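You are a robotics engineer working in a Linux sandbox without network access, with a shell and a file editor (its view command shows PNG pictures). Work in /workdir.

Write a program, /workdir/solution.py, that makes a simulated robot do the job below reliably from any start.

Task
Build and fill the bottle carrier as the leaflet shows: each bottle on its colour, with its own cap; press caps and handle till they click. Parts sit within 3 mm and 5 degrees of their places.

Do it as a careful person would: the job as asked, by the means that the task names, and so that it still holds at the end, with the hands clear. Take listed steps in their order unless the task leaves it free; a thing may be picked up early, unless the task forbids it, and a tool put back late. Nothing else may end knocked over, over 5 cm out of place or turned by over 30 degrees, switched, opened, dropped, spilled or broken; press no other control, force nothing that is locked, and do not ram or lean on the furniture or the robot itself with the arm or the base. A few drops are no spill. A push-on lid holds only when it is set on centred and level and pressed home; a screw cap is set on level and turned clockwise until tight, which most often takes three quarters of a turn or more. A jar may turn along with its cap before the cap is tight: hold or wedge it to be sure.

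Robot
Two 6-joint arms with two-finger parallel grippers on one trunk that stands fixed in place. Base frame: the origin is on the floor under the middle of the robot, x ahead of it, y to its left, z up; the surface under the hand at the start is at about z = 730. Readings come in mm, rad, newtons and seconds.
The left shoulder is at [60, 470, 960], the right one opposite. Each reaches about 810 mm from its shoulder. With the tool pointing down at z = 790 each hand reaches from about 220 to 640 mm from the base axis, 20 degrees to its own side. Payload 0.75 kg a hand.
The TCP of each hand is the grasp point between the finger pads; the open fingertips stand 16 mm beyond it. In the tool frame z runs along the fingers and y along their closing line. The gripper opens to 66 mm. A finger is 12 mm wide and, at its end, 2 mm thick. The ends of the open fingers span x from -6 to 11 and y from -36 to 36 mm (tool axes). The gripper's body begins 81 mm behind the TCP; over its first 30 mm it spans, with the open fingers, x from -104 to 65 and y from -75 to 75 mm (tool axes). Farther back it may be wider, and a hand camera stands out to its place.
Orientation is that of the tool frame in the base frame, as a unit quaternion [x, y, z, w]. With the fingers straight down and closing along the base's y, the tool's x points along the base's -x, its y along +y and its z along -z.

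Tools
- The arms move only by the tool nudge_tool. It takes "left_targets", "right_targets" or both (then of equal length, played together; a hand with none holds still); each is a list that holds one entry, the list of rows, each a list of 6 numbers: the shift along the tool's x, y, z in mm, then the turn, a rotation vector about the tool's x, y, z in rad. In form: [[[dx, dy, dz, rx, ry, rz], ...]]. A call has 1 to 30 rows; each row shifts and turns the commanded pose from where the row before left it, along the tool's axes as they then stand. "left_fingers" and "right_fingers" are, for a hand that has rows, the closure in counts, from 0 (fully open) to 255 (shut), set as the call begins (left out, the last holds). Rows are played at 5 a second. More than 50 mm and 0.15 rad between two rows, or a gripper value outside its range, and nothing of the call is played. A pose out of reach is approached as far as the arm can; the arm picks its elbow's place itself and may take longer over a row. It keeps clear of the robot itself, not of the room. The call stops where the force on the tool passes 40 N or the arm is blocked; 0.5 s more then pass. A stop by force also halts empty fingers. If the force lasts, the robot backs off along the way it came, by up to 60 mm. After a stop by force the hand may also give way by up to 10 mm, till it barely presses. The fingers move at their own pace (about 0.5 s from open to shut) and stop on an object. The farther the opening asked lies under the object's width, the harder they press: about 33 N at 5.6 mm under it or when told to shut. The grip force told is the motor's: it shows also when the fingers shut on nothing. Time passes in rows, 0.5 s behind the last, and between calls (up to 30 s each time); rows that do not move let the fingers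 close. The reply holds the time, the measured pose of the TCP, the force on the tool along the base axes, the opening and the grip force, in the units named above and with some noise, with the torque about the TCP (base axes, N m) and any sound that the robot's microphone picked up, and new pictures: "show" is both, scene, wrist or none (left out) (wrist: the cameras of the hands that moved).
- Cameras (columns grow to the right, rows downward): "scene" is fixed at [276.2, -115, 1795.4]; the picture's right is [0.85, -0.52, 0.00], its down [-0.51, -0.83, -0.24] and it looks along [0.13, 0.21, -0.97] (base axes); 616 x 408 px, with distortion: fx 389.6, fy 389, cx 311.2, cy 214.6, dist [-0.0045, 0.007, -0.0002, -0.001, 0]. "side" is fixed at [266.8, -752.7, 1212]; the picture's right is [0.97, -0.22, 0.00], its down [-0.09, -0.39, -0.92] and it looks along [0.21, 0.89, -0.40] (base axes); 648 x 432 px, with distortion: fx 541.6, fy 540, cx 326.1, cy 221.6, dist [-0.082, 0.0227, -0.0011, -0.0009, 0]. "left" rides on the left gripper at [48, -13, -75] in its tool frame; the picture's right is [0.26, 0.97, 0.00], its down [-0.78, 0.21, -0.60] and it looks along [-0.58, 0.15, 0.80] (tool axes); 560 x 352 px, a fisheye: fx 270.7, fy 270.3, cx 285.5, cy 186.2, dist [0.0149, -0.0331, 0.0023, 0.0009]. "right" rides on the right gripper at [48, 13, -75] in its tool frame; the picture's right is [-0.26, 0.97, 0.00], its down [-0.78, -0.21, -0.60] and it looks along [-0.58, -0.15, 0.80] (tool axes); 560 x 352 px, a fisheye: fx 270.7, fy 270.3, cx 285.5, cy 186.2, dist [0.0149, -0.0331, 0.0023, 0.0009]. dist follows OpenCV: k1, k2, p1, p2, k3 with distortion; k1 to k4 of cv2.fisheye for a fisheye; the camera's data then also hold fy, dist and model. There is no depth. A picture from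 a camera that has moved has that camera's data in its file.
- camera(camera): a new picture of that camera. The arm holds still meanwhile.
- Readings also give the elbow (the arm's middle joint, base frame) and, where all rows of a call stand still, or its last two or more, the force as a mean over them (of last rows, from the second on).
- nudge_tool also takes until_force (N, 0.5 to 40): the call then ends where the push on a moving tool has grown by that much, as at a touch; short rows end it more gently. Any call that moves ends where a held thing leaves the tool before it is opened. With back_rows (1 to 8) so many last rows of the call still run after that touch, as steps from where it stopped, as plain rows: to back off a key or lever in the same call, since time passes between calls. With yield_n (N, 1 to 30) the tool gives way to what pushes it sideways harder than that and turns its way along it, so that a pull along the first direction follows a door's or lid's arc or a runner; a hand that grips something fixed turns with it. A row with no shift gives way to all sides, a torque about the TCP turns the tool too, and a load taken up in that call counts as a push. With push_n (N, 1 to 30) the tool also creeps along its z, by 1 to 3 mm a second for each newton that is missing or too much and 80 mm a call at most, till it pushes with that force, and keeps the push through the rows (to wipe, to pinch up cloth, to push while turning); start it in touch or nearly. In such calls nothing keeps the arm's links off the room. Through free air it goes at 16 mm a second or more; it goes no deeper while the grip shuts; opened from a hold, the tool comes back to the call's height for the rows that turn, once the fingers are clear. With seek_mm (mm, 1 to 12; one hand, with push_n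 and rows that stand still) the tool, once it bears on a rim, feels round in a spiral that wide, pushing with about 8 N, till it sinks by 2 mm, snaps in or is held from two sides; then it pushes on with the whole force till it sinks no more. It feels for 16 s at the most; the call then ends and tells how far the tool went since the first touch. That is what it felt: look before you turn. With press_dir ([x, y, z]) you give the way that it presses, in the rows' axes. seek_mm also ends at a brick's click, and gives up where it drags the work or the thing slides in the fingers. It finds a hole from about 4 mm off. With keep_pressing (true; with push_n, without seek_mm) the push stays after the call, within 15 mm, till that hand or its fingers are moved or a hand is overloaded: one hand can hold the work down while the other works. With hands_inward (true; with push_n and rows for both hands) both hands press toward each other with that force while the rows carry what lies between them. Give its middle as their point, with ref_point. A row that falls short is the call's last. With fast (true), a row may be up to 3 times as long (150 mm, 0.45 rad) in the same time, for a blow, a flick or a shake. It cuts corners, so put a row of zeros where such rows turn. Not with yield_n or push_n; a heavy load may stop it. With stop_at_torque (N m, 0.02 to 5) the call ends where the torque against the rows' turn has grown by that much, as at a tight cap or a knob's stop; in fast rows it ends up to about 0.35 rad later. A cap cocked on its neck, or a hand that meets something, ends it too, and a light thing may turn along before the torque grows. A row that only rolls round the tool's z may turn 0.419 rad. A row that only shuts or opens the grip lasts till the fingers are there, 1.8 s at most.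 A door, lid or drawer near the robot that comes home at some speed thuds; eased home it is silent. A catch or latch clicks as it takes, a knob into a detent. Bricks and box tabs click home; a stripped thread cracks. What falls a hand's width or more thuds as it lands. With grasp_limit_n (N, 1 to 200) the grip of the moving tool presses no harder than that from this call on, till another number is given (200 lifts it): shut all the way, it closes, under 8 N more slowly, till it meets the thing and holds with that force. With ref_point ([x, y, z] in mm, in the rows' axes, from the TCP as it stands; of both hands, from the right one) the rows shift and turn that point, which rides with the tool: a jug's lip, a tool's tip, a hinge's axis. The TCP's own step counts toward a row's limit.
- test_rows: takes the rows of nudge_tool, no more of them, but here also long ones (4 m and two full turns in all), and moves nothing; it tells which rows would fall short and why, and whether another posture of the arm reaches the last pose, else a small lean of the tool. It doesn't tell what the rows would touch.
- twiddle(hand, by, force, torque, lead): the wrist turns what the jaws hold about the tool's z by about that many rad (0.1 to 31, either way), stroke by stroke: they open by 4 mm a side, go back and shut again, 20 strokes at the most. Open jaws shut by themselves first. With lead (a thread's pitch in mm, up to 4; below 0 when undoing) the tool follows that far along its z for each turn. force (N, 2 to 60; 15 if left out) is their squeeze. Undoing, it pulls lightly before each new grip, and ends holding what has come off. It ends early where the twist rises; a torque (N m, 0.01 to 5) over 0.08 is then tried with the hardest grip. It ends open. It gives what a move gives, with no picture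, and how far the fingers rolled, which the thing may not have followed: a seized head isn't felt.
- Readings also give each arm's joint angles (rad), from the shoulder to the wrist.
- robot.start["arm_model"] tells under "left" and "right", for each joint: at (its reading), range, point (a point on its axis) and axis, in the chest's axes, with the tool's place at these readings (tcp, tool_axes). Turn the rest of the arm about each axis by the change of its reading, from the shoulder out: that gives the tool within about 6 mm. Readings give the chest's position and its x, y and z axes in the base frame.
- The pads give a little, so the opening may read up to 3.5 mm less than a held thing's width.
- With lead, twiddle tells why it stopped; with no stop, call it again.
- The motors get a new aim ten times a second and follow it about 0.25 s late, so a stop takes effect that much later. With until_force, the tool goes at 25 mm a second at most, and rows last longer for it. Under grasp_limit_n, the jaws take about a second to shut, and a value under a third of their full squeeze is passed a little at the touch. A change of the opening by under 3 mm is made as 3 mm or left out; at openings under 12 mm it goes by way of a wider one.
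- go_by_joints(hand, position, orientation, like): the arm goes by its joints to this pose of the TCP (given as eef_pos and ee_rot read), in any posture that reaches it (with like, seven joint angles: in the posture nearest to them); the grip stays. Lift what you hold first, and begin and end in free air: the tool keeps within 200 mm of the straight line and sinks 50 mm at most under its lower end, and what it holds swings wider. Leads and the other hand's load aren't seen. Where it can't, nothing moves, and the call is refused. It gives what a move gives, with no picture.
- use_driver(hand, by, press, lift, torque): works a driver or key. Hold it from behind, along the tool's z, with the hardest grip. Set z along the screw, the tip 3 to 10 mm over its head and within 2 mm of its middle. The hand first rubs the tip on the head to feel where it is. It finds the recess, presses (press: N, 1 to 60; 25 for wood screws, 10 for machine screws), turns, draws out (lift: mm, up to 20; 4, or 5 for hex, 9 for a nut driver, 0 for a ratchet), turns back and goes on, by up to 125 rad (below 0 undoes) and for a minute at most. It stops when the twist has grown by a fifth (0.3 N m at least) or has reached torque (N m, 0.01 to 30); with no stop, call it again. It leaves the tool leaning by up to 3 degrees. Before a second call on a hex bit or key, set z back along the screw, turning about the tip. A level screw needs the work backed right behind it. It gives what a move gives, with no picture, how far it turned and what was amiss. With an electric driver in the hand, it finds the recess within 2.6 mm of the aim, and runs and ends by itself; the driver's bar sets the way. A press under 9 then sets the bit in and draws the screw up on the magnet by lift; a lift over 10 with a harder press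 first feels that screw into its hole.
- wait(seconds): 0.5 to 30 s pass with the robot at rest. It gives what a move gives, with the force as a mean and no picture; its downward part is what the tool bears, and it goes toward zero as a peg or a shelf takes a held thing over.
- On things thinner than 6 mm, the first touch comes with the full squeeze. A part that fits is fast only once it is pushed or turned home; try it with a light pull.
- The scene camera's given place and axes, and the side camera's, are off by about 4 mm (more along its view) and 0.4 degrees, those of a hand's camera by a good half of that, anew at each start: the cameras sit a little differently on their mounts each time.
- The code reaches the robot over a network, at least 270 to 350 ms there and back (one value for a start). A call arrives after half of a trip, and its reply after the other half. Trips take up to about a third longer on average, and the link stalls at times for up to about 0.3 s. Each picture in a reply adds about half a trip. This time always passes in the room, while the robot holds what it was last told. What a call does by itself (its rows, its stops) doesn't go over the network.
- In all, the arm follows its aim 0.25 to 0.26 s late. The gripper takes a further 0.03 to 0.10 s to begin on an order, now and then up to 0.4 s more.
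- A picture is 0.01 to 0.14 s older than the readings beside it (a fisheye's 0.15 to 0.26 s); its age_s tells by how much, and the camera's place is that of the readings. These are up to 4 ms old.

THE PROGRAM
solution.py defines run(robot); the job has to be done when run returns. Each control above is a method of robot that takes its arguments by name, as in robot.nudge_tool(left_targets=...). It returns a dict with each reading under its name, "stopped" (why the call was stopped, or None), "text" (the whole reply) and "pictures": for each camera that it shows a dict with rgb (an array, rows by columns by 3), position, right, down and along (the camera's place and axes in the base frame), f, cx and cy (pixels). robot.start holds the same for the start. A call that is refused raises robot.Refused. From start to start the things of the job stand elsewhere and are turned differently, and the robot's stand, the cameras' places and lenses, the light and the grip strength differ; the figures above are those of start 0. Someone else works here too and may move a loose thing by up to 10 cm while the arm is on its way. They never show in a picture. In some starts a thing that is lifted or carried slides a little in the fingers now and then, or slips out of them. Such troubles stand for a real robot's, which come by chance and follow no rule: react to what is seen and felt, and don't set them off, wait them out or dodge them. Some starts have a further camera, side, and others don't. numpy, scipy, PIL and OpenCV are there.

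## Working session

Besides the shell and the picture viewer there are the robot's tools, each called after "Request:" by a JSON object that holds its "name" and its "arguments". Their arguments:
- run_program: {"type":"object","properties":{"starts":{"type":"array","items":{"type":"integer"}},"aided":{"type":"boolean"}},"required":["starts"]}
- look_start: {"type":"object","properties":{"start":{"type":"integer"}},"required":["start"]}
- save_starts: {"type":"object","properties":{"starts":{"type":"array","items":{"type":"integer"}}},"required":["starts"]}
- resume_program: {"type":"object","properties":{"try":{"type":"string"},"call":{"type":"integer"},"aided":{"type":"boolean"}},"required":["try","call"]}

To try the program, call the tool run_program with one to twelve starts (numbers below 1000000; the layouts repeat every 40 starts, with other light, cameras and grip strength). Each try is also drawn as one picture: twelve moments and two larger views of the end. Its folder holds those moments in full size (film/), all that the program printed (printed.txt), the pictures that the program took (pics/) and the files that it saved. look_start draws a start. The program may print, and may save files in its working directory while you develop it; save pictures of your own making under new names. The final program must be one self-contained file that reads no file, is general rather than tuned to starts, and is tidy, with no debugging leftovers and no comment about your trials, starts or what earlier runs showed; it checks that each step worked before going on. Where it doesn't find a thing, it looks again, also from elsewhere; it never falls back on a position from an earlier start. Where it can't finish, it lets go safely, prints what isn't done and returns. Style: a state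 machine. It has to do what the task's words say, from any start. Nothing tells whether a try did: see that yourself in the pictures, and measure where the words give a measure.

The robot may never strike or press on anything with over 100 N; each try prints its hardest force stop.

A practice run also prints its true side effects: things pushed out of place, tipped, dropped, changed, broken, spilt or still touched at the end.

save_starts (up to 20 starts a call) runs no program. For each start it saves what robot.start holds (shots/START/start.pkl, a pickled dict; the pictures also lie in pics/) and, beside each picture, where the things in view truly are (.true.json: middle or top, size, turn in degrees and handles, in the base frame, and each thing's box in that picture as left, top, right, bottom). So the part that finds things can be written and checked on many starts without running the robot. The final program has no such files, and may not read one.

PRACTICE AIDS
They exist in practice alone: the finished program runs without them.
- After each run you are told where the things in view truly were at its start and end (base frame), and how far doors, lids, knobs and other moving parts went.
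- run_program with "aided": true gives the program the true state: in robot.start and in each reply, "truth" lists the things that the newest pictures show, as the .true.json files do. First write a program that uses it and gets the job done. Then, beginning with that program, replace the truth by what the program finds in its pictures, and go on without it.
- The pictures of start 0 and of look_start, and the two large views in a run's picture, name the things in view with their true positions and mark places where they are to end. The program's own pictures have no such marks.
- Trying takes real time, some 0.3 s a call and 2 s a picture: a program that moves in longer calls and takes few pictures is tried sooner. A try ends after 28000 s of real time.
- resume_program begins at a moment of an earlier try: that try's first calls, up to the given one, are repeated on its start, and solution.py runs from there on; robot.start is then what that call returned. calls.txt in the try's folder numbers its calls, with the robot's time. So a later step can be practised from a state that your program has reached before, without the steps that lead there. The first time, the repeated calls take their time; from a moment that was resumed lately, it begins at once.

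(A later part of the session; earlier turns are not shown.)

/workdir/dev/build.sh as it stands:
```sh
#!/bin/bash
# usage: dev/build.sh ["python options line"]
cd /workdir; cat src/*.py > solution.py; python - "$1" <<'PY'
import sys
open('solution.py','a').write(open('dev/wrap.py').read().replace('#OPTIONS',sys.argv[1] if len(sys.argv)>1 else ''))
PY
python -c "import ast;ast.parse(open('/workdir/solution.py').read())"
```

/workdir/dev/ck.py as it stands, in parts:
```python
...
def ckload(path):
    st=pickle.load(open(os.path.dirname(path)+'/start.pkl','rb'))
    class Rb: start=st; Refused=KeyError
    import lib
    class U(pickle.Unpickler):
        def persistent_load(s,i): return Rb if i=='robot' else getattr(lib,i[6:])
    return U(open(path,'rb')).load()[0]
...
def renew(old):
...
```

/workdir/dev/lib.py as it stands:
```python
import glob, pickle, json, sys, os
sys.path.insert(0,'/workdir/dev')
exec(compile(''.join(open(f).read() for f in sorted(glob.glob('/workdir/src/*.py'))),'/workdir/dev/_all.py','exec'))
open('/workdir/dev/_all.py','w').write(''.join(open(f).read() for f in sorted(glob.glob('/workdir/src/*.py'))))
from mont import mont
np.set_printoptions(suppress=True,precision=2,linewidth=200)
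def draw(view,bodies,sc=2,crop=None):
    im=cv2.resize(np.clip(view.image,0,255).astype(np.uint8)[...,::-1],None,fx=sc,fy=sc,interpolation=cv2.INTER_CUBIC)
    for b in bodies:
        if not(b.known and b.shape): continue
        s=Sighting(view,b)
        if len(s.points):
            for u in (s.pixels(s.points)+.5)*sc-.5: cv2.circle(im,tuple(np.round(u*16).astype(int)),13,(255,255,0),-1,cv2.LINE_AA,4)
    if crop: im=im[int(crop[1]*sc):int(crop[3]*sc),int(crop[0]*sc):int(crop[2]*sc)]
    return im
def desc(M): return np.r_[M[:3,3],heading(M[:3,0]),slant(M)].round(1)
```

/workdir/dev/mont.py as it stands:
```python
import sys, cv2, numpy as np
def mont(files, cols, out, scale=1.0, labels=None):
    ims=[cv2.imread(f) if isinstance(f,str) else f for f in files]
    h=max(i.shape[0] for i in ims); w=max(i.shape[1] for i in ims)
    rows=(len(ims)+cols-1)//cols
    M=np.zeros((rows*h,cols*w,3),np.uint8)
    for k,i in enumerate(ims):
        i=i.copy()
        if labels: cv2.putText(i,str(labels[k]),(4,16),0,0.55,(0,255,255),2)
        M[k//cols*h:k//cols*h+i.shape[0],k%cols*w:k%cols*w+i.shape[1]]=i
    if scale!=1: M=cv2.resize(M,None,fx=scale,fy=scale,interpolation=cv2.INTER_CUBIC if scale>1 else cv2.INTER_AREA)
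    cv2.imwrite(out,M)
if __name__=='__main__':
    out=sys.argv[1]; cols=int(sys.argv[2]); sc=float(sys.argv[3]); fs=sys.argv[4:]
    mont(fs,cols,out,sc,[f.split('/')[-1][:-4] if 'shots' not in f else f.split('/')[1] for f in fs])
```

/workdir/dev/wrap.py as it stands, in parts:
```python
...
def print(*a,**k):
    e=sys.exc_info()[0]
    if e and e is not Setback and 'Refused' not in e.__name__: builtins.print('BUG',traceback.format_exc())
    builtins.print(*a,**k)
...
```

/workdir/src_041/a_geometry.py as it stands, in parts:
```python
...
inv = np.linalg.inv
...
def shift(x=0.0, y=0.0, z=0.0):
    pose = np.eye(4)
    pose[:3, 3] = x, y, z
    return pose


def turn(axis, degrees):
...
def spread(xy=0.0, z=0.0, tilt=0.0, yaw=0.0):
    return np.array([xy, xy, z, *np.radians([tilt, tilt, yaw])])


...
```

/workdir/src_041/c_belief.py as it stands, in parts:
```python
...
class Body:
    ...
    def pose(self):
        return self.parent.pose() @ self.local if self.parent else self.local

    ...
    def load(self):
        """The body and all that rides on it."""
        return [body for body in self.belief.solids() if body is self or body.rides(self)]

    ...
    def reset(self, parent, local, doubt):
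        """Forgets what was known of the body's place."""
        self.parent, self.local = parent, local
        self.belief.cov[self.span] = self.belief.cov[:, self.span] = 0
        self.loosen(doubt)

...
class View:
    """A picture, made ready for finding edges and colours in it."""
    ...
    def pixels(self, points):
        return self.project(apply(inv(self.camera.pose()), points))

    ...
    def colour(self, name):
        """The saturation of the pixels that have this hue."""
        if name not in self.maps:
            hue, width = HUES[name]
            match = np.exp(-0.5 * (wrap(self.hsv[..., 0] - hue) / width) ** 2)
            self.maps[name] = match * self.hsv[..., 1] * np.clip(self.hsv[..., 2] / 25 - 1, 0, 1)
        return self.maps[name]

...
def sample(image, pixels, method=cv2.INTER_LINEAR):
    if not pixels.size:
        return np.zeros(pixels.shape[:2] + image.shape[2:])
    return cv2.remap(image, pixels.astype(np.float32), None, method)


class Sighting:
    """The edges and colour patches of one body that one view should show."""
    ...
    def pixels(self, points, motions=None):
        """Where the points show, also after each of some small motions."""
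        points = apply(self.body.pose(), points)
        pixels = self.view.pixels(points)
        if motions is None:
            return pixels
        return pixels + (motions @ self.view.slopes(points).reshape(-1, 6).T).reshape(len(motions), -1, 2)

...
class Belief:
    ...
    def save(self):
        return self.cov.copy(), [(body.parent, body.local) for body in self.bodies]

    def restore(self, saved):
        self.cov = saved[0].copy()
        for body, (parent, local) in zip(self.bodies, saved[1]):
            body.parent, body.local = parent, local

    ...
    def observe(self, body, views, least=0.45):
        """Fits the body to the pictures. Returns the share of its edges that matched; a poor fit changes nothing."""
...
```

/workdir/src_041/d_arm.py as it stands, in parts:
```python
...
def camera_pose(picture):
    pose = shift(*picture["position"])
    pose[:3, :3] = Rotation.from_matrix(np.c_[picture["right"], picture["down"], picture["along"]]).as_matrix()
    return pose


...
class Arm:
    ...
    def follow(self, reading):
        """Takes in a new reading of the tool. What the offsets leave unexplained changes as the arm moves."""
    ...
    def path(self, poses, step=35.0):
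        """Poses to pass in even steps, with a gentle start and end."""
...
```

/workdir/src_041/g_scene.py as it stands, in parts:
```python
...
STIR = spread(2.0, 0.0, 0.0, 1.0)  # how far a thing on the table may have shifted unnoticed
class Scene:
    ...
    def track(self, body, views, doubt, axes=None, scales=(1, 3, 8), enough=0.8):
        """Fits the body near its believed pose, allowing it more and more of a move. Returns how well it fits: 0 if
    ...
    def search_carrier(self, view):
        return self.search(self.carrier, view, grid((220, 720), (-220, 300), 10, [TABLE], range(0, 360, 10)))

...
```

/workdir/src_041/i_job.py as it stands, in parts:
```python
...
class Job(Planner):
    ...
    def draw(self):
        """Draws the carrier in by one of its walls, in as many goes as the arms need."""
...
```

View /tmp/m.png

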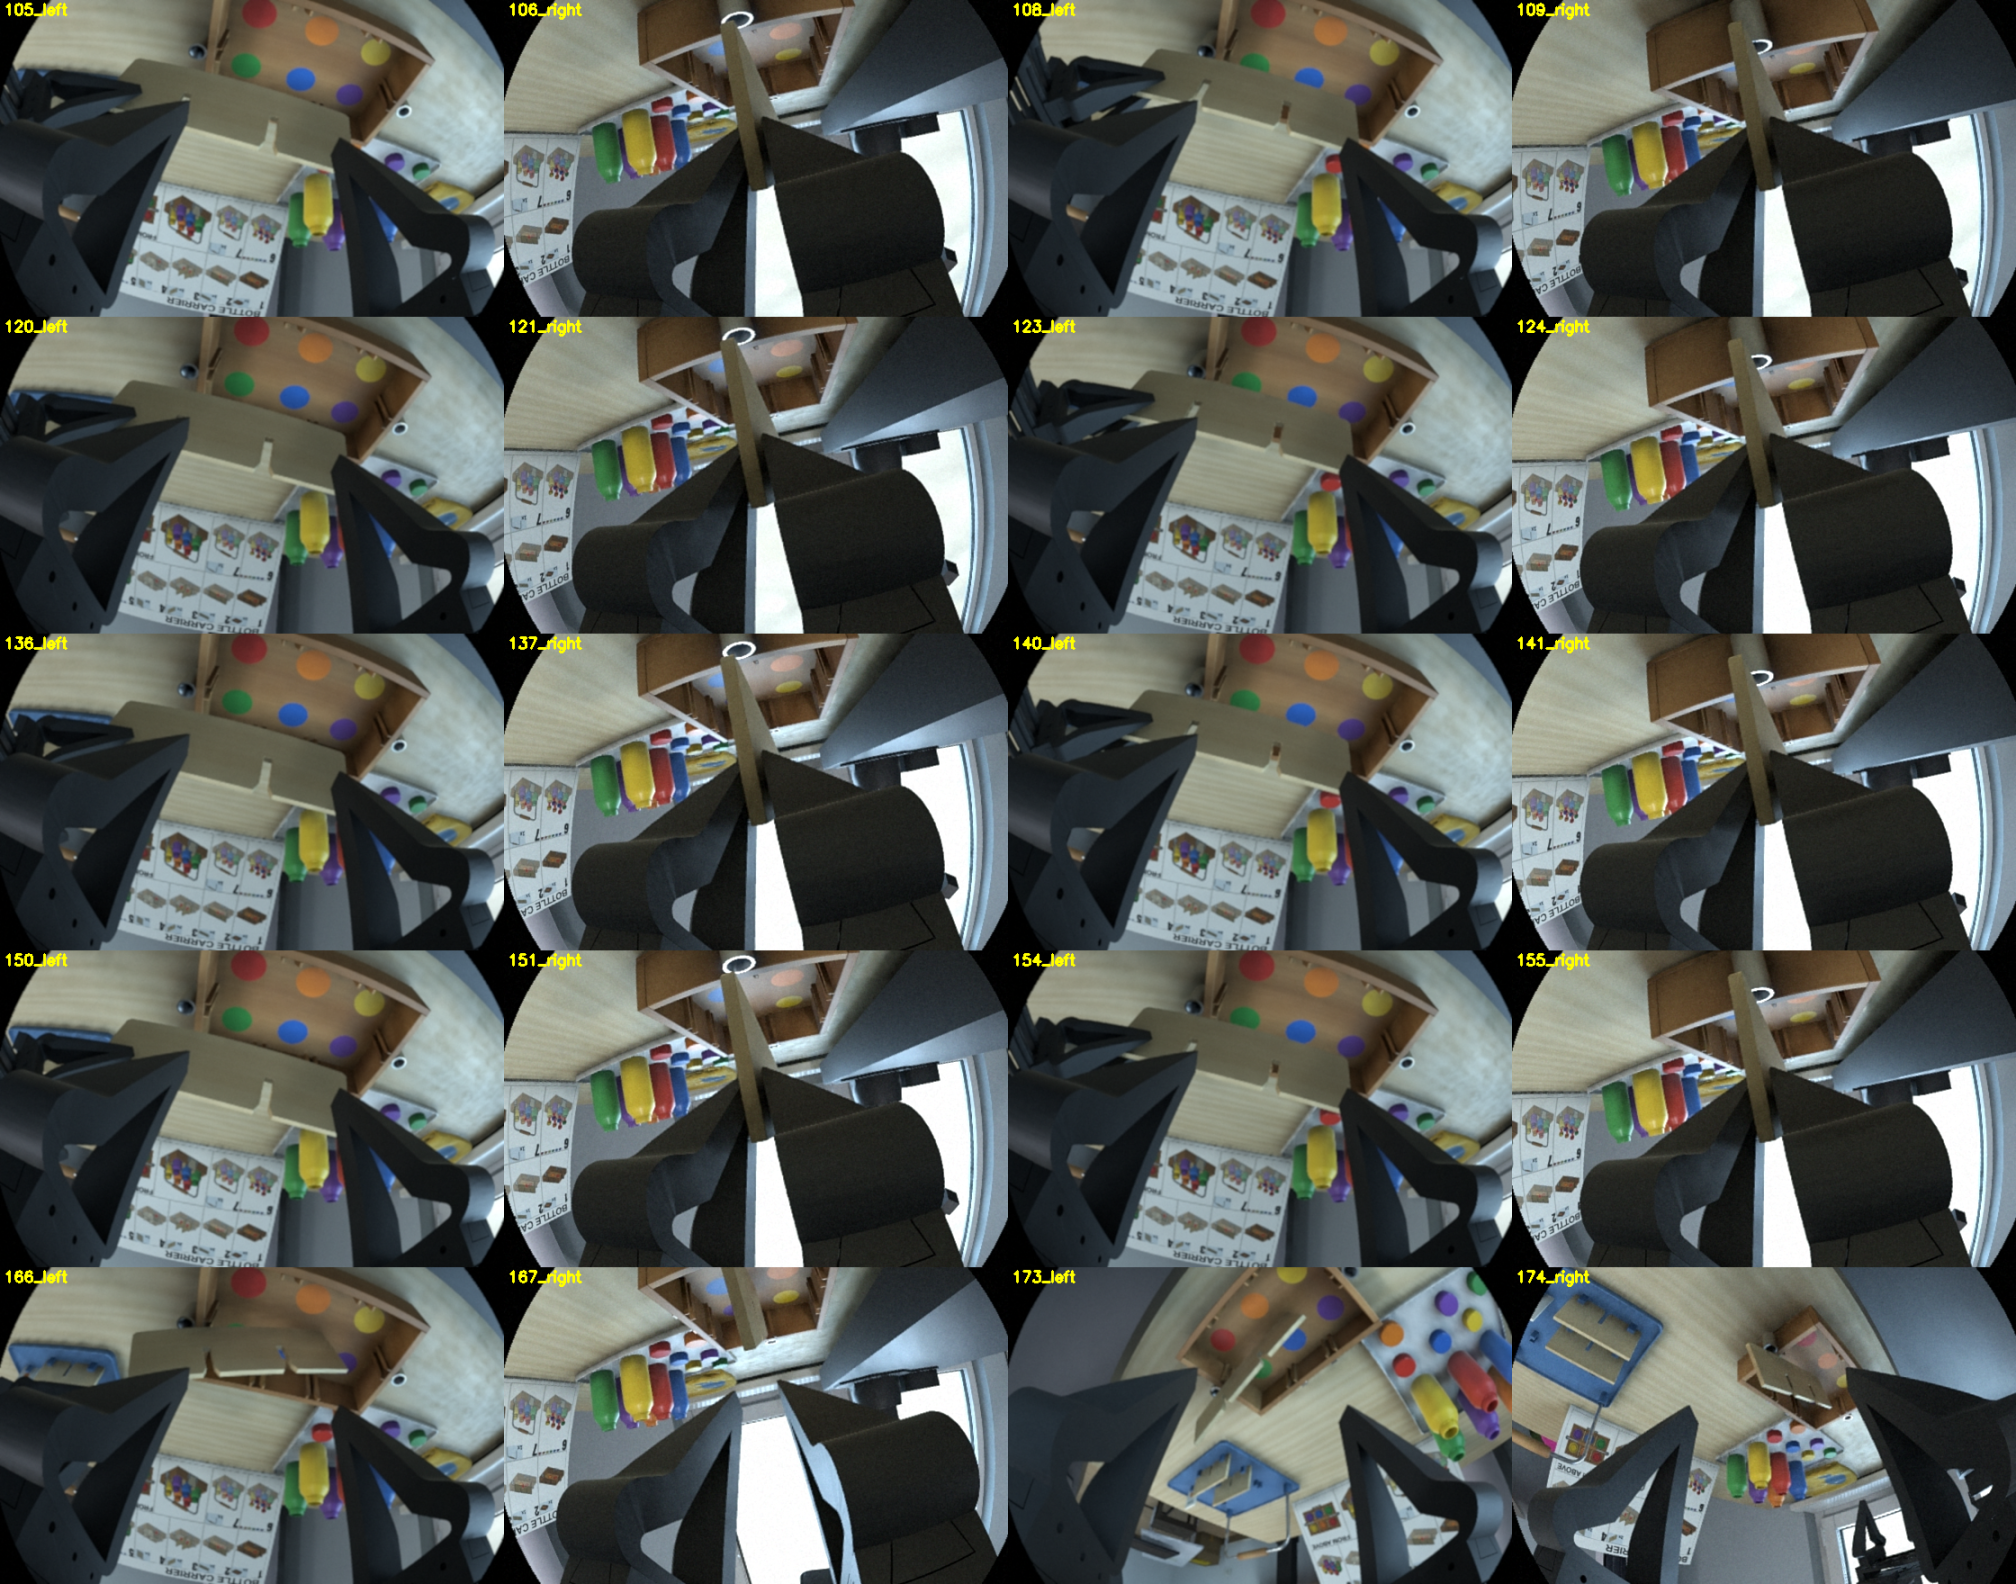

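```bash
cd /workdir/runs/041_start66/pics; python ../../../dev/mont.py /tmp/m.png 4 0.9 710_right.png 712_right.png 722_left.png 724_right.png 726_left.png 727_right.png 766_left.png 767_right.png 776_left.png 777_right.png 781_left.png 782_right.png 787_left.png 788_right.png 793_right.png 794_left.png; awk '$1>=655 && $1<=730 {printf "%s:%s:%s ", $1,$2,substr($4,1,3)}' ../calls.txt
```

```text
655:1192.6:cam 656:1194.5:nud 657:1195.6:nud 658:1196.7:nud 659:1197.7:nud 660:1199.2:nud 661:1201.0:nud 662:1207.7:nud 663:1212.2:nud 664:1213.2:go_ 665:1213.6:cam 666:1214.2:cam 667:1216.3:nud 668:1216.7:cam 669:1217.2:cam 670:1219.0:nud 671:1220.1:nud 672:1221.1:nud 673:1222.2:nud 674:1223.3:nud 675:1224.8:nud 676:1225.8:nud 677:1226.9:nud 678:1228.0:nud 679:1229.1:nud 680:1230.2:nud 681:1231.3:nud 682:1232.7:nud 683:1233.8:nud 684:1234.9:nud 685:1236.0:nud 686:1237.1:nud 687:1238.1:nud 688:1239.2:nud 689:1240.2:nud 690:1241.7:nud 691:1242.8:nud 692:1243.8:nud 693:1244.9:nud 694:1246.0:nud 695:1247.0:nud 696:1248.2:nud 697:1249.8:nud 698:1250.8:nud 699:1251.9:nud 700:1253.0:nud 701:1254.2:nud 702:1255.2:nud 703:1256.3:nud 704:1257.4:nud 705:1258.4:nud 706:1259.9:nud 707:1262.0:nud 708:1262.4:cam 709:1262.9:cam 710:1265.3:nud 711:1267.4:nud 712:1274.3:nud 713:1277.2:nud 714:1283.3:nud 715:1287.7:nud 716:1289.2:nud 717:1289.5:cam 718:1290.1:cam 719:1324.6:nud 720:1328.1:nud 721:1332.4:nud 722:1332.8:cam 723:1333.4:cam 724:1367.9:nud 725:1373.2:nud 726:1377.5:nud 727:1377.8:cam 728:1378.4:cam 729:1413.2:nud 730:1418.9:nud 
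```

View /tmp/m.png

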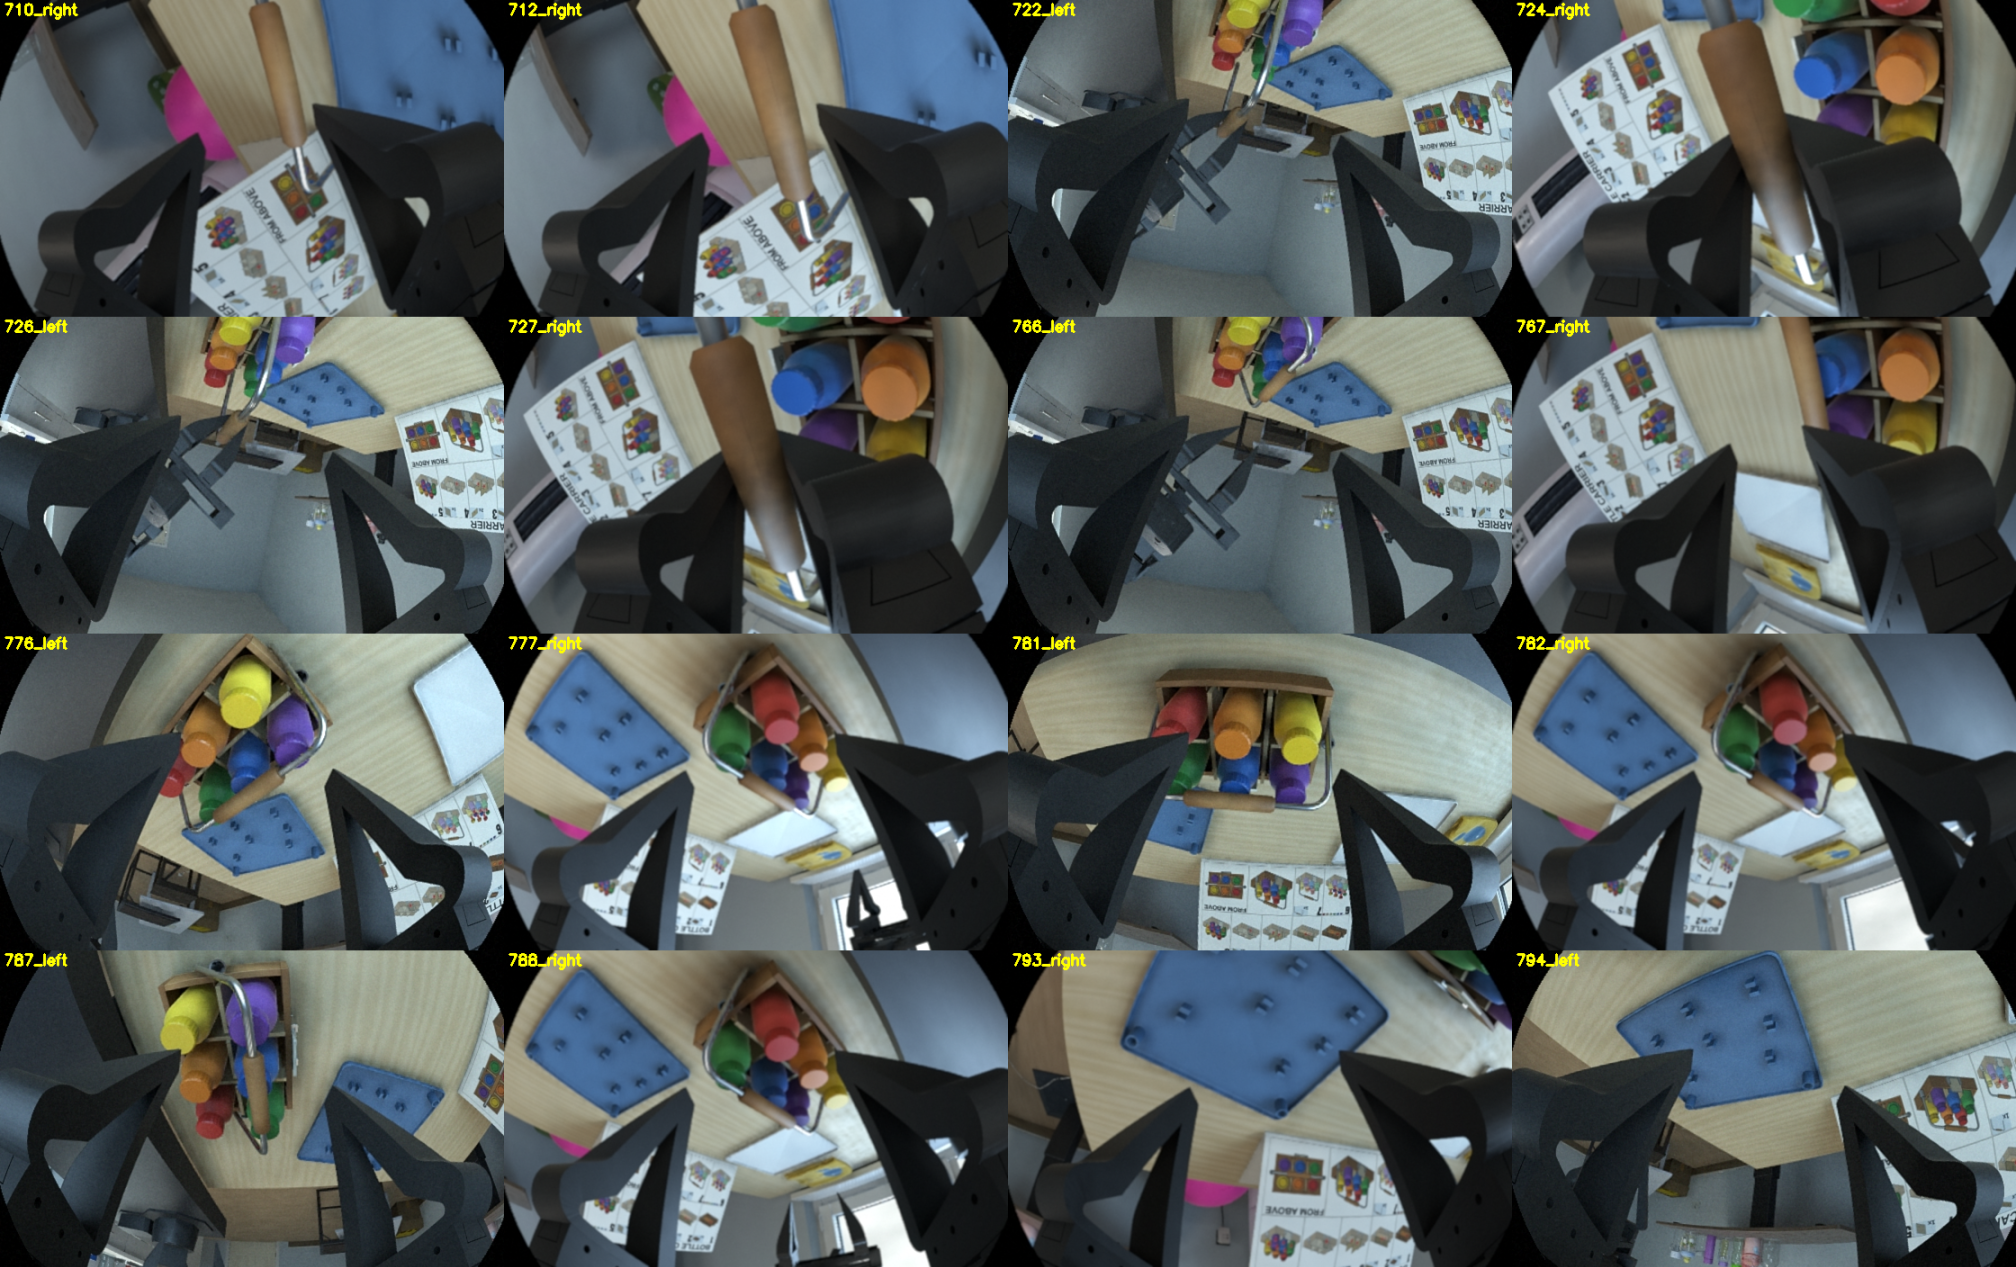

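```bash
cd /workdir; dev/build.sh "UNTIL='job.state==\"locate\"'"
```

```text
(no output)
```

Request:
{"name": "run_program", "arguments": {"starts": [65,66], "aided": true}}

```text
start 65: the program ran to its end; ended at 1032 s after 564 calls; force stops 0; side effects: none; picture: runs/042_start65/film.png
truly, at the start (base frame, mm): plywood carrier base middle [486.0, -3.0, 755.0], turned 160.0 degrees; long divider middle [532.0, -268.0, 766.0], turned -90.0 degrees; short divider middle [477.0, -223.0, 766.0], turned -90.0 degrees; short divider middle [422.0, -222.0, 766.0], turned -90.0 degrees; picnic name plate middle [446.0, -345.0, 765.0], turned -90.0 degrees; red juice bottle middle [525.0, 275.0, 789.0], turned -90.0 degrees; orange juice bottle middle [602.0, 351.0, 789.0], turned -90.0 degrees; yellow juice bottle middle [525.0, 199.0, 789.0], turned -90.0 degrees; green juice bottle middle [602.0, 199.0, 789.0], turned -90.0 degrees; blue juice bottle middle [525.0, 351.0, 789.0], turned -90.0 degrees; purple juice bottle middle [602.0, 275.0, 789.0], turned -90.0 degrees; red juice cap middle [463.0, 187.0, 744.0], turned -90.0 degrees; orange juice cap middle [405.0, 195.0, 744.0], turned -157.0 degrees; yellow juice cap middle [463.0, 327.0, 744.0], turned -90.0 degrees; green juice cap middle [415.0, 363.0, 744.0], turned -90.0 degrees; blue juice cap middle [463.0, 257.0, 744.0], turned -90.0 degrees
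truly, at the end (base frame, mm): plywood carrier base middle [322.0, 22.0, 755.0], turned 98.0 degrees; long divider middle [318.0, 21.0, 767.0], turned -82.0 degrees; short divider middle [322.0, -11.0, 767.0], turned -172.0 degrees; short divider middle [314.0, 53.0, 767.0], turned -172.0 degrees; picnic name plate middle [392.0, 32.0, 771.0], turned 98.0 degrees; red juice bottle middle [293.0, -45.0, 790.0], turned -97.0 degrees; orange juice bottle middle [285.0, 17.0, 790.0], turned -127.0 degrees; yellow juice bottle middle [278.0, 80.0, 790.0], turned -97.0 degrees; green juice bottle middle [359.0, -38.0, 790.0], turned -98.0 degrees; blue juice bottle middle [350.0, 26.0, 790.0], turned -112.0 degrees; purple juice bottle middle [342.0, 89.0, 790.0], turned 143.0 degrees; red juice cap middle [293.0, -45.0, 842.0], turned -67.0 degrees; orange juice cap middle [285.0, 17.0, 842.0], turned 107.0 degrees; yellow juice cap middle [278.0, 80.0, 842.0], turned -142.0 degrees; green juice cap middle [359.0, -38.0, 842.0], turned 143.0 degrees; blue juice cap middle [350.0, 26.0, 842.0], turned -111.0 degrees

start 66: the program ran to its end; ended at 1342 s after 730 calls; force stops 0; side effects: none; picture: runs/042_start66/film.png
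truly, at the start (base frame, mm): plywood carrier base middle [566.0, 88.0, 755.0], turned 0.0 degrees; long divider middle [575.0, -183.0, 766.0], turned -106.0 degrees; short divider middle [535.0, -125.0, 766.0], turned -106.0 degrees; short divider middle [482.0, -109.0, 766.0], turned -106.0 degrees; picnic name plate middle [472.0, -234.0, 765.0], turned -106.0 degrees; red juice bottle middle [579.0, 367.0, 789.0], turned -90.0 degrees; orange juice bottle middle [656.0, 443.0, 789.0], turned -90.0 degrees; yellow juice bottle middle [579.0, 291.0, 789.0], turned -90.0 degrees; green juice bottle middle [656.0, 291.0, 789.0], turned -90.0 degrees; blue juice bottle middle [579.0, 443.0, 789.0], turned -90.0 degrees; purple juice bottle middle [656.0, 367.0, 789.0], turned -90.0 degrees; red juice cap middle [443.0, 525.0, 738.0], turned -37.0 degrees; orange juice cap middle [469.0, 314.0, 744.0], turned -90.0 degrees; yellow juice cap middle [517.0, 419.0, 744.0], turned -90.0 degrees; green juice cap middle [469.0, 454.0, 744.0], turned -90.0 degrees; blue juice cap middle [517.0, 349.0, 744.0], turned -90.0 degrees
truly, at the end (base frame, mm): plywood carrier base middle [315.0, 11.0, 755.0], turned 88.0 degrees; long divider middle [311.0, 11.0, 767.0], turned -92.0 degrees; short divider middle [309.0, -22.0, 767.0], turned 177.0 degrees; short divider middle [312.0, 43.0, 767.0], turned 178.0 degrees; picnic name plate middle [385.0, 9.0, 771.0], turned 88.0 degrees; red juice bottle middle [274.0, -52.0, 790.0], turned -121.0 degrees; orange juice bottle middle [277.0, 12.0, 790.0], turned -151.0 degrees; yellow juice bottle middle [280.0, 77.0, 790.0], turned -122.0 degrees; green juice bottle middle [340.0, -54.0, 790.0], turned -152.0 degrees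; blue juice bottle middle [343.0, 10.0, 790.0], turned -136.0 degrees; purple juice bottle middle [347.0, 73.0, 790.0], turned -136.0 degrees; red juice cap middle [274.0, -52.0, 842.0], turned -144.0 degrees; orange juice cap middle [277.0, 12.0, 842.0], turned -138.0 degrees; yellow juice cap middle [280.0, 77.0, 842.0], turned -151.0 degrees; green juice cap middle [340.0, -54.0, 842.0], turned 135.0 degrees; blue juice cap middle [343.0, 10.0, 842.0], turned -137.0 degrees
```

```bash
cd /workdir/dev; cat >> ck.py <<'E'

def file_view(job,path):
    """a picture that a clean run saved"""
    p=json.load(open(path[:-4]+'.json')); p['rgb']=cv2.imread(path)[...,::-1].copy()
    for k in('position','right','down','along'): p[k]=np.array(p[k])
    a=getattr(job,path[:-4].split('_')[-1]); a.follow(shift(*-a.shoulder)@camera_pose(p)@inv(a.mount))
    return View(p,a.camera)
E
ls ../runs/042_start65/ck ../runs/042_start66/ck | tr '\n' ' '; ls ../runs/041_start65/pics | grep png | head -32 | tr '\n' ' '
cat > k9.py <<'E'
from ck import *
job=renew(ckload(sorted(glob.glob('../runs/042_start65/ck/*_grasp.pkl'))[0])); P='../runs/041_start65/pics/'
for f in sorted(glob.glob(P+'*.png'))[4:36]:
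    if 'scene' in f or 'side' in f: continue
    s=job.belief.save(); v=file_view(job,f); job.carrier.local=None
    ok=job.search_carrier(v); print(f[-13:],ok and desc(job.carrier.pose()),ok and round(job.belief.observe(job.carrier,[v]),2),flush=True); job.belief.restore(s)
E
OMP_NUM_THREADS=1 python k9.py
```

```text
../runs/042_start65/ck: 0065_grasp.pkl 0101_grasp.pkl 0133_grasp.pkl 0165_grasp.pkl 0201_grasp.pkl 0229_grasp.pkl 0257_grasp.pkl 0285_grasp.pkl 0313_grasp.pkl 0336_grasp.pkl 0362_grasp.pkl 0406_grasp.pkl 0441_grasp.pkl 0478_grasp.pkl 0517_grasp.pkl 0556_grasp.pkl start.pkl  ../runs/042_start66/ck: 0085_grasp.pkl 0119_grasp.pkl 0153_grasp.pkl 0186_grasp.pkl 0224_grasp.pkl 0254_grasp.pkl 0284_grasp.pkl 0310_grasp.pkl 0341_grasp.pkl 0358_grasp.pkl 0384_grasp.pkl 0409_grasp.pkl 0452_grasp.pkl 0503_grasp.pkl 0542_grasp.pkl 0584_grasp.pkl 0623_grasp.pkl 0672_grasp.pkl start.pkl 000_left.png 000_right.png 000_scene.png 000_side.png 006_left.png 012_right.png 015_left.png 017_left.png 020_left.png 022_left.png 028_right.png 031_right.png 033_right.png 036_right.png 039_right.png 043_left.png 046_left.png 051_left.png 053_left.png 070_left.png 072_left.png 075_left.png 077_left.png 081_right.png 084_right.png 086_right.png 092_right.png 095_right.png 105_left.png 106_right.png 108_left.png 109_right.png /006_left.png False False
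012_right.png False False
/015_left.png [489.   -7.6 730.  159.9   0. ] 0.88
/017_left.png [488.9  -8.  730.  159.7   0. ] 0.89
/020_left.png [488.2  -7.8 730.  159.7   0. ] 0.92
/022_left.png [489.1  -7.2 730.  159.7   0. ] 0.92
028_right.png [489.   -6.7 730.  159.8   0. ] 0.92
031_right.png [489.8  -6.2 730.  159.7   0. ] 0.94
033_right.png [489.5  -6.2 730.  159.8   0. ] 0.92
036_right.png False False
039_right.png [489.8  -7.5 730.  159.8   0. ] 0.89
/043_left.png [489.3  -6.4 730.  159.7   0. ] 0.91
/046_left.png False False
/051_left.png False False
/053_left.png False False
/070_left.png [302.   85.8 730.   91.2   0. ] 0.9
/072_left.png [302.7  84.8 730.   91.1   0. ] 0.9
/075_left.png [301.9  85.7 730.   91.2   0. ] 0.93
/077_left.png [302.5  86.3 730.   91.2   0. ] 0.89
081_right.png [302.4  86.5 730.   91.3   0. ] 0.89
084_right.png [302.4  87.3 730.   91.3   0. ] 0.91
086_right.png [302.5  86.3 730.   91.3   0. ] 0.93
092_right.png False False
095_right.png False False
/105_left.png False False
106_right.png False False
/108_left.png False False
109_right.png False False
/120_left.png False False
121_right.png False False
/123_left.png False False
124_right.png False False
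```

```bash
cd /workdir/dev; cat > k10.py <<'E'
from ck import *
job=renew(ckload(sorted(glob.glob('../runs/042_start65/ck/*_grasp.pkl'))[0])); P='../runs/041_start65/pics/'; c=job.carrier
ims=[]
for y0 in (20,28,36):
  c.reset(None,shift(303,y0,730)@turn('z',91),spread(5,.1,.05,3))
  for f in '070_left 072_left 075_left 077_left 081_right 084_right 086_right'.split():
    v=file_view(job,P+f+'.png')
    q=job.track(c,[v],STIR) if f[:3]=='070' else job.track(c,[v],STIR/4,scales=(1,10,30))
    s=Sighting(v,c); tint=sum(w*sample(v.colour(col),s.pixels(p)[None]).sum() for col,p,w in s.patches)
    print(y0,f,q and round(q,2),desc(c.pose()),round(tint,2),flush=True)
    if y0==28: ims.append(draw(v,[c],1.2))
mont(ims[:6],3,'/tmp/m.png')
E
OMP_NUM_THREADS=1 python k10.py; grep -h "obs carrier" ../runs/04[02]_start*/out.txt ../runs/039_start*/out.txt | grep -v REJ | sed 's/.*q=\([0-9.]*\).*/\1/' | awk '{h[int($1*20)]++} END{for(i=0;i<=20;i++) if(h[i]) printf "%.2f:%d ",i/20,h[i]}'
```

```text
20 070_left 0.6 [303.4  21.2 730.   91.2   0. ] 0.03
20 072_left 0.59 [303.5  20.9 730.   91.1   0. ] 0.04
20 075_left 0 [303.5  20.9 730.   91.1   0. ] 0.05
20 077_left 0.49 [303.5  21.5 730.   91.2   0. ] 0.04
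20 081_right 0.53 [303.6  21.6 730.   91.3   0. ] 0.05
20 084_right 0.59 [303.8  22.  730.   91.3   0. ] 0.03
20 086_right 0.54 [303.8  21.9 730.   91.3   0. ] 0.04
28 070_left 0.77 [302.1  84.5 730.   91.3   0. ] 0.54
28 072_left 0.9 [302.3  84.2 730.   91.2   0. ] 0.52
28 075_left 0.93 [302.   84.5 730.   91.2   0. ] 0.53
28 077_left 0.89 [302.1  84.9 730.   91.3   0. ] 0.38
28 081_right 0.89 [302.1  85.  730.   91.3   0. ] 0.19
28 084_right 0.9 [302.2  85.4 730.   91.3   0. ] 0.52
28 086_right 0.94 [302.3  85.1 730.   91.4   0. ] 0.44
36 070_left 0.77 [302.1  83.9 730.   91.3   0. ] 0.54
36 072_left 0.91 [302.3  83.6 730.   91.2   0. ] 0.52
36 075_left 0.93 [302.1  83.8 730.   91.2   0. ] 0.53
36 077_left 0.89 [302.1  84.2 730.   91.3   0. ] 0.38
36 081_right 0.89 [302.2  84.3 730.   91.3   0. ] 0.19
36 084_right 0.9 [302.3  84.6 730.   91.3   0. ] 0.52
36 086_right 0.94 [302.4  84.3 730.   91.4   0. ] 0.44
0.05:1 0.15:1 0.20:3 0.25:3 0.30:2 0.35:2 0.40:2 0.45:1 0.50:3 0.55:1 0.60:2 0.70:5 0.75:49 0.80:165 0.85:490 0.90:618 0.95:152 1.00:1 
```

View /tmp/m.png

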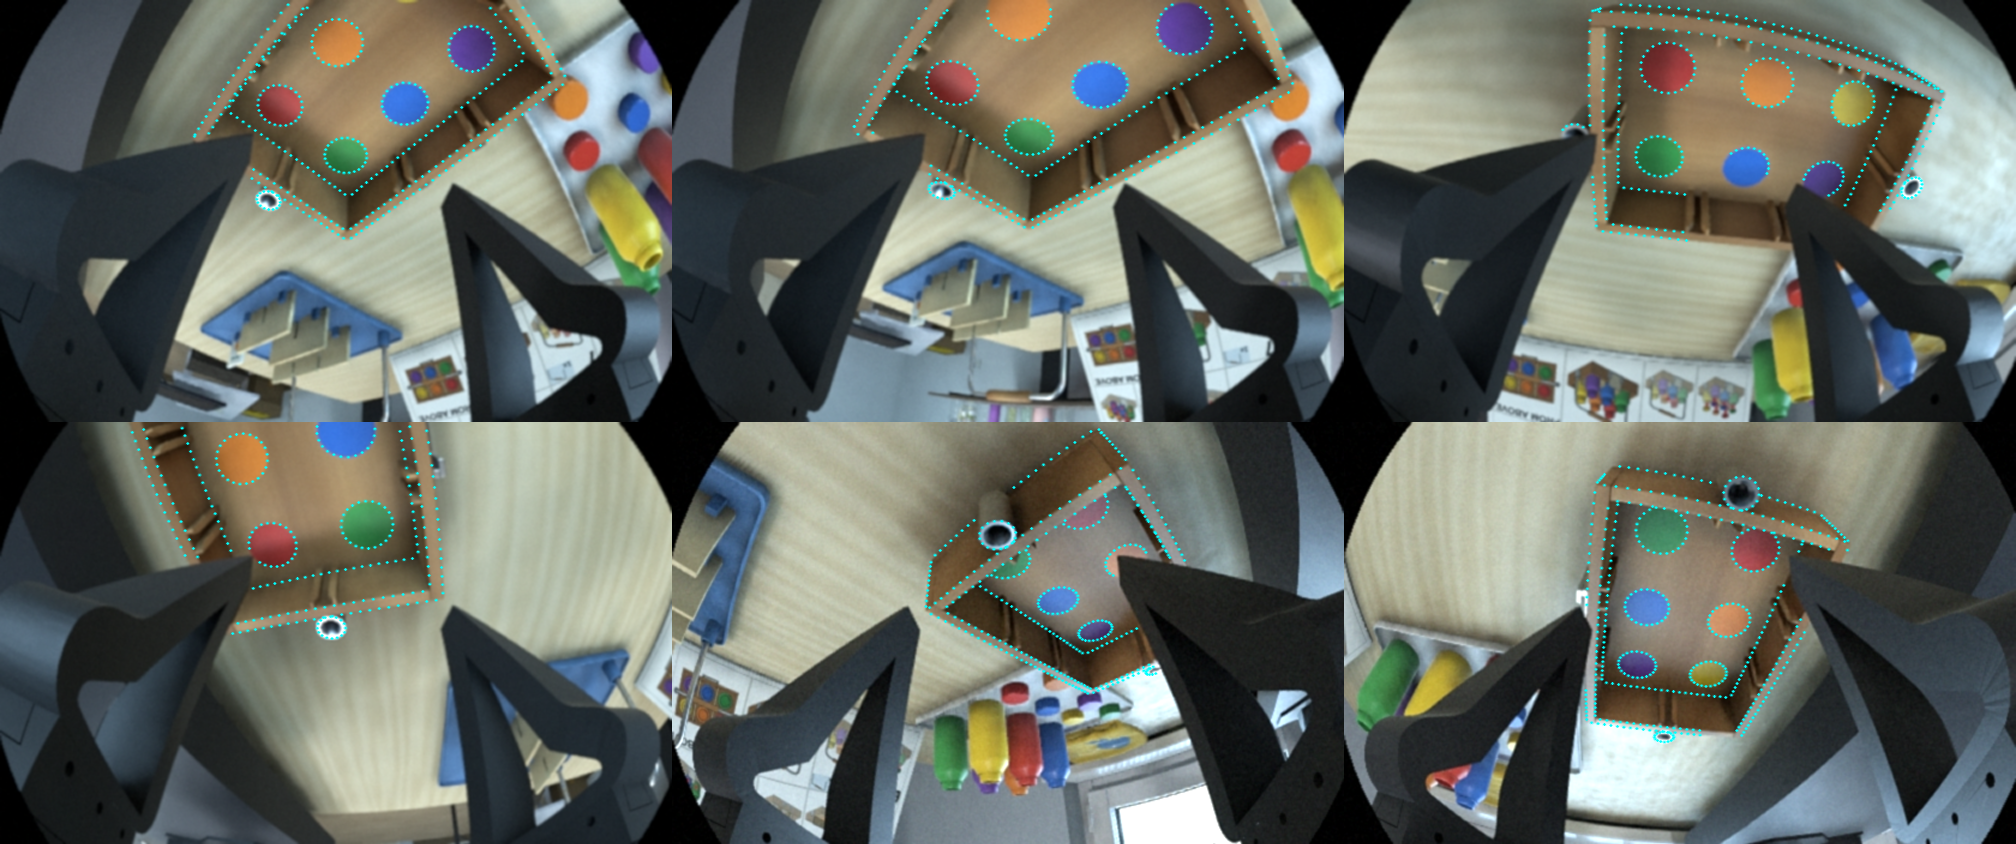

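```bash
cd /workdir; ls -d runs/0[3-4]*/out.txt | wc -l; python - <<'E'
import glob,re,collections
H=collections.Counter(); low=[]
for f in sorted(glob.glob('runs/0[34]*/out.txt')):
    best={}; st=None
    for l in open(f):
        if l.startswith('=='): st=l.split()[2]+' '+l.split()[3]
        m=re.match(r'\s+obs carrier (\S+) q=([\d.]+)',l)
        if m:
            k=m[1]; q=float(m[2]); 
            if k not in best or q>best[k][0]: best[k]=(q,st)
    for k,(q,st) in best.items():
        H[int(q*20)/20]+=1
        if q<.72: low.append((f[5:-8],k,q,st))
print(sorted(H.items()))
c=collections.Counter(x[3].split()[0] for x in low); print(c)
for x in low:
    if x[3].split()[0] not in('locate','survey','orient','grasp','hand_over'): print(*x)
E
```

```text
82
[(0.2, 1), (0.25, 1), (0.35, 1), (0.4, 1), (0.45, 1), (0.5, 2), (0.55, 3), (0.6, 3), (0.65, 3), (0.7, 18), (0.75, 80), (0.8, 512), (0.85, 1611), (0.9, 1992), (0.95, 582), (1.0, 4)]
Counter({'draw': 10, 'locate': 3, 'grasp': 2, 'survey': 1, 'carry': 1})
030_start26 0035l 0.37 draw t=83
030_start33 0034l 0.53 draw t=75
030_start33 0036l 0.62 draw t=75
030_start33 0040l 0.55 draw t=93
030_start33 0042l 0.54 draw t=93
036_start34 0074l+0075r 0.71 carry long
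038_start62 0055l 0.22 draw t=117
038_start62 0059l 0.46 draw t=117
040_start3 0038l 0.44 draw t=96
040_start62 0040l 0.29 draw t=81
042_start66 0040l 0.61 draw t=83
```

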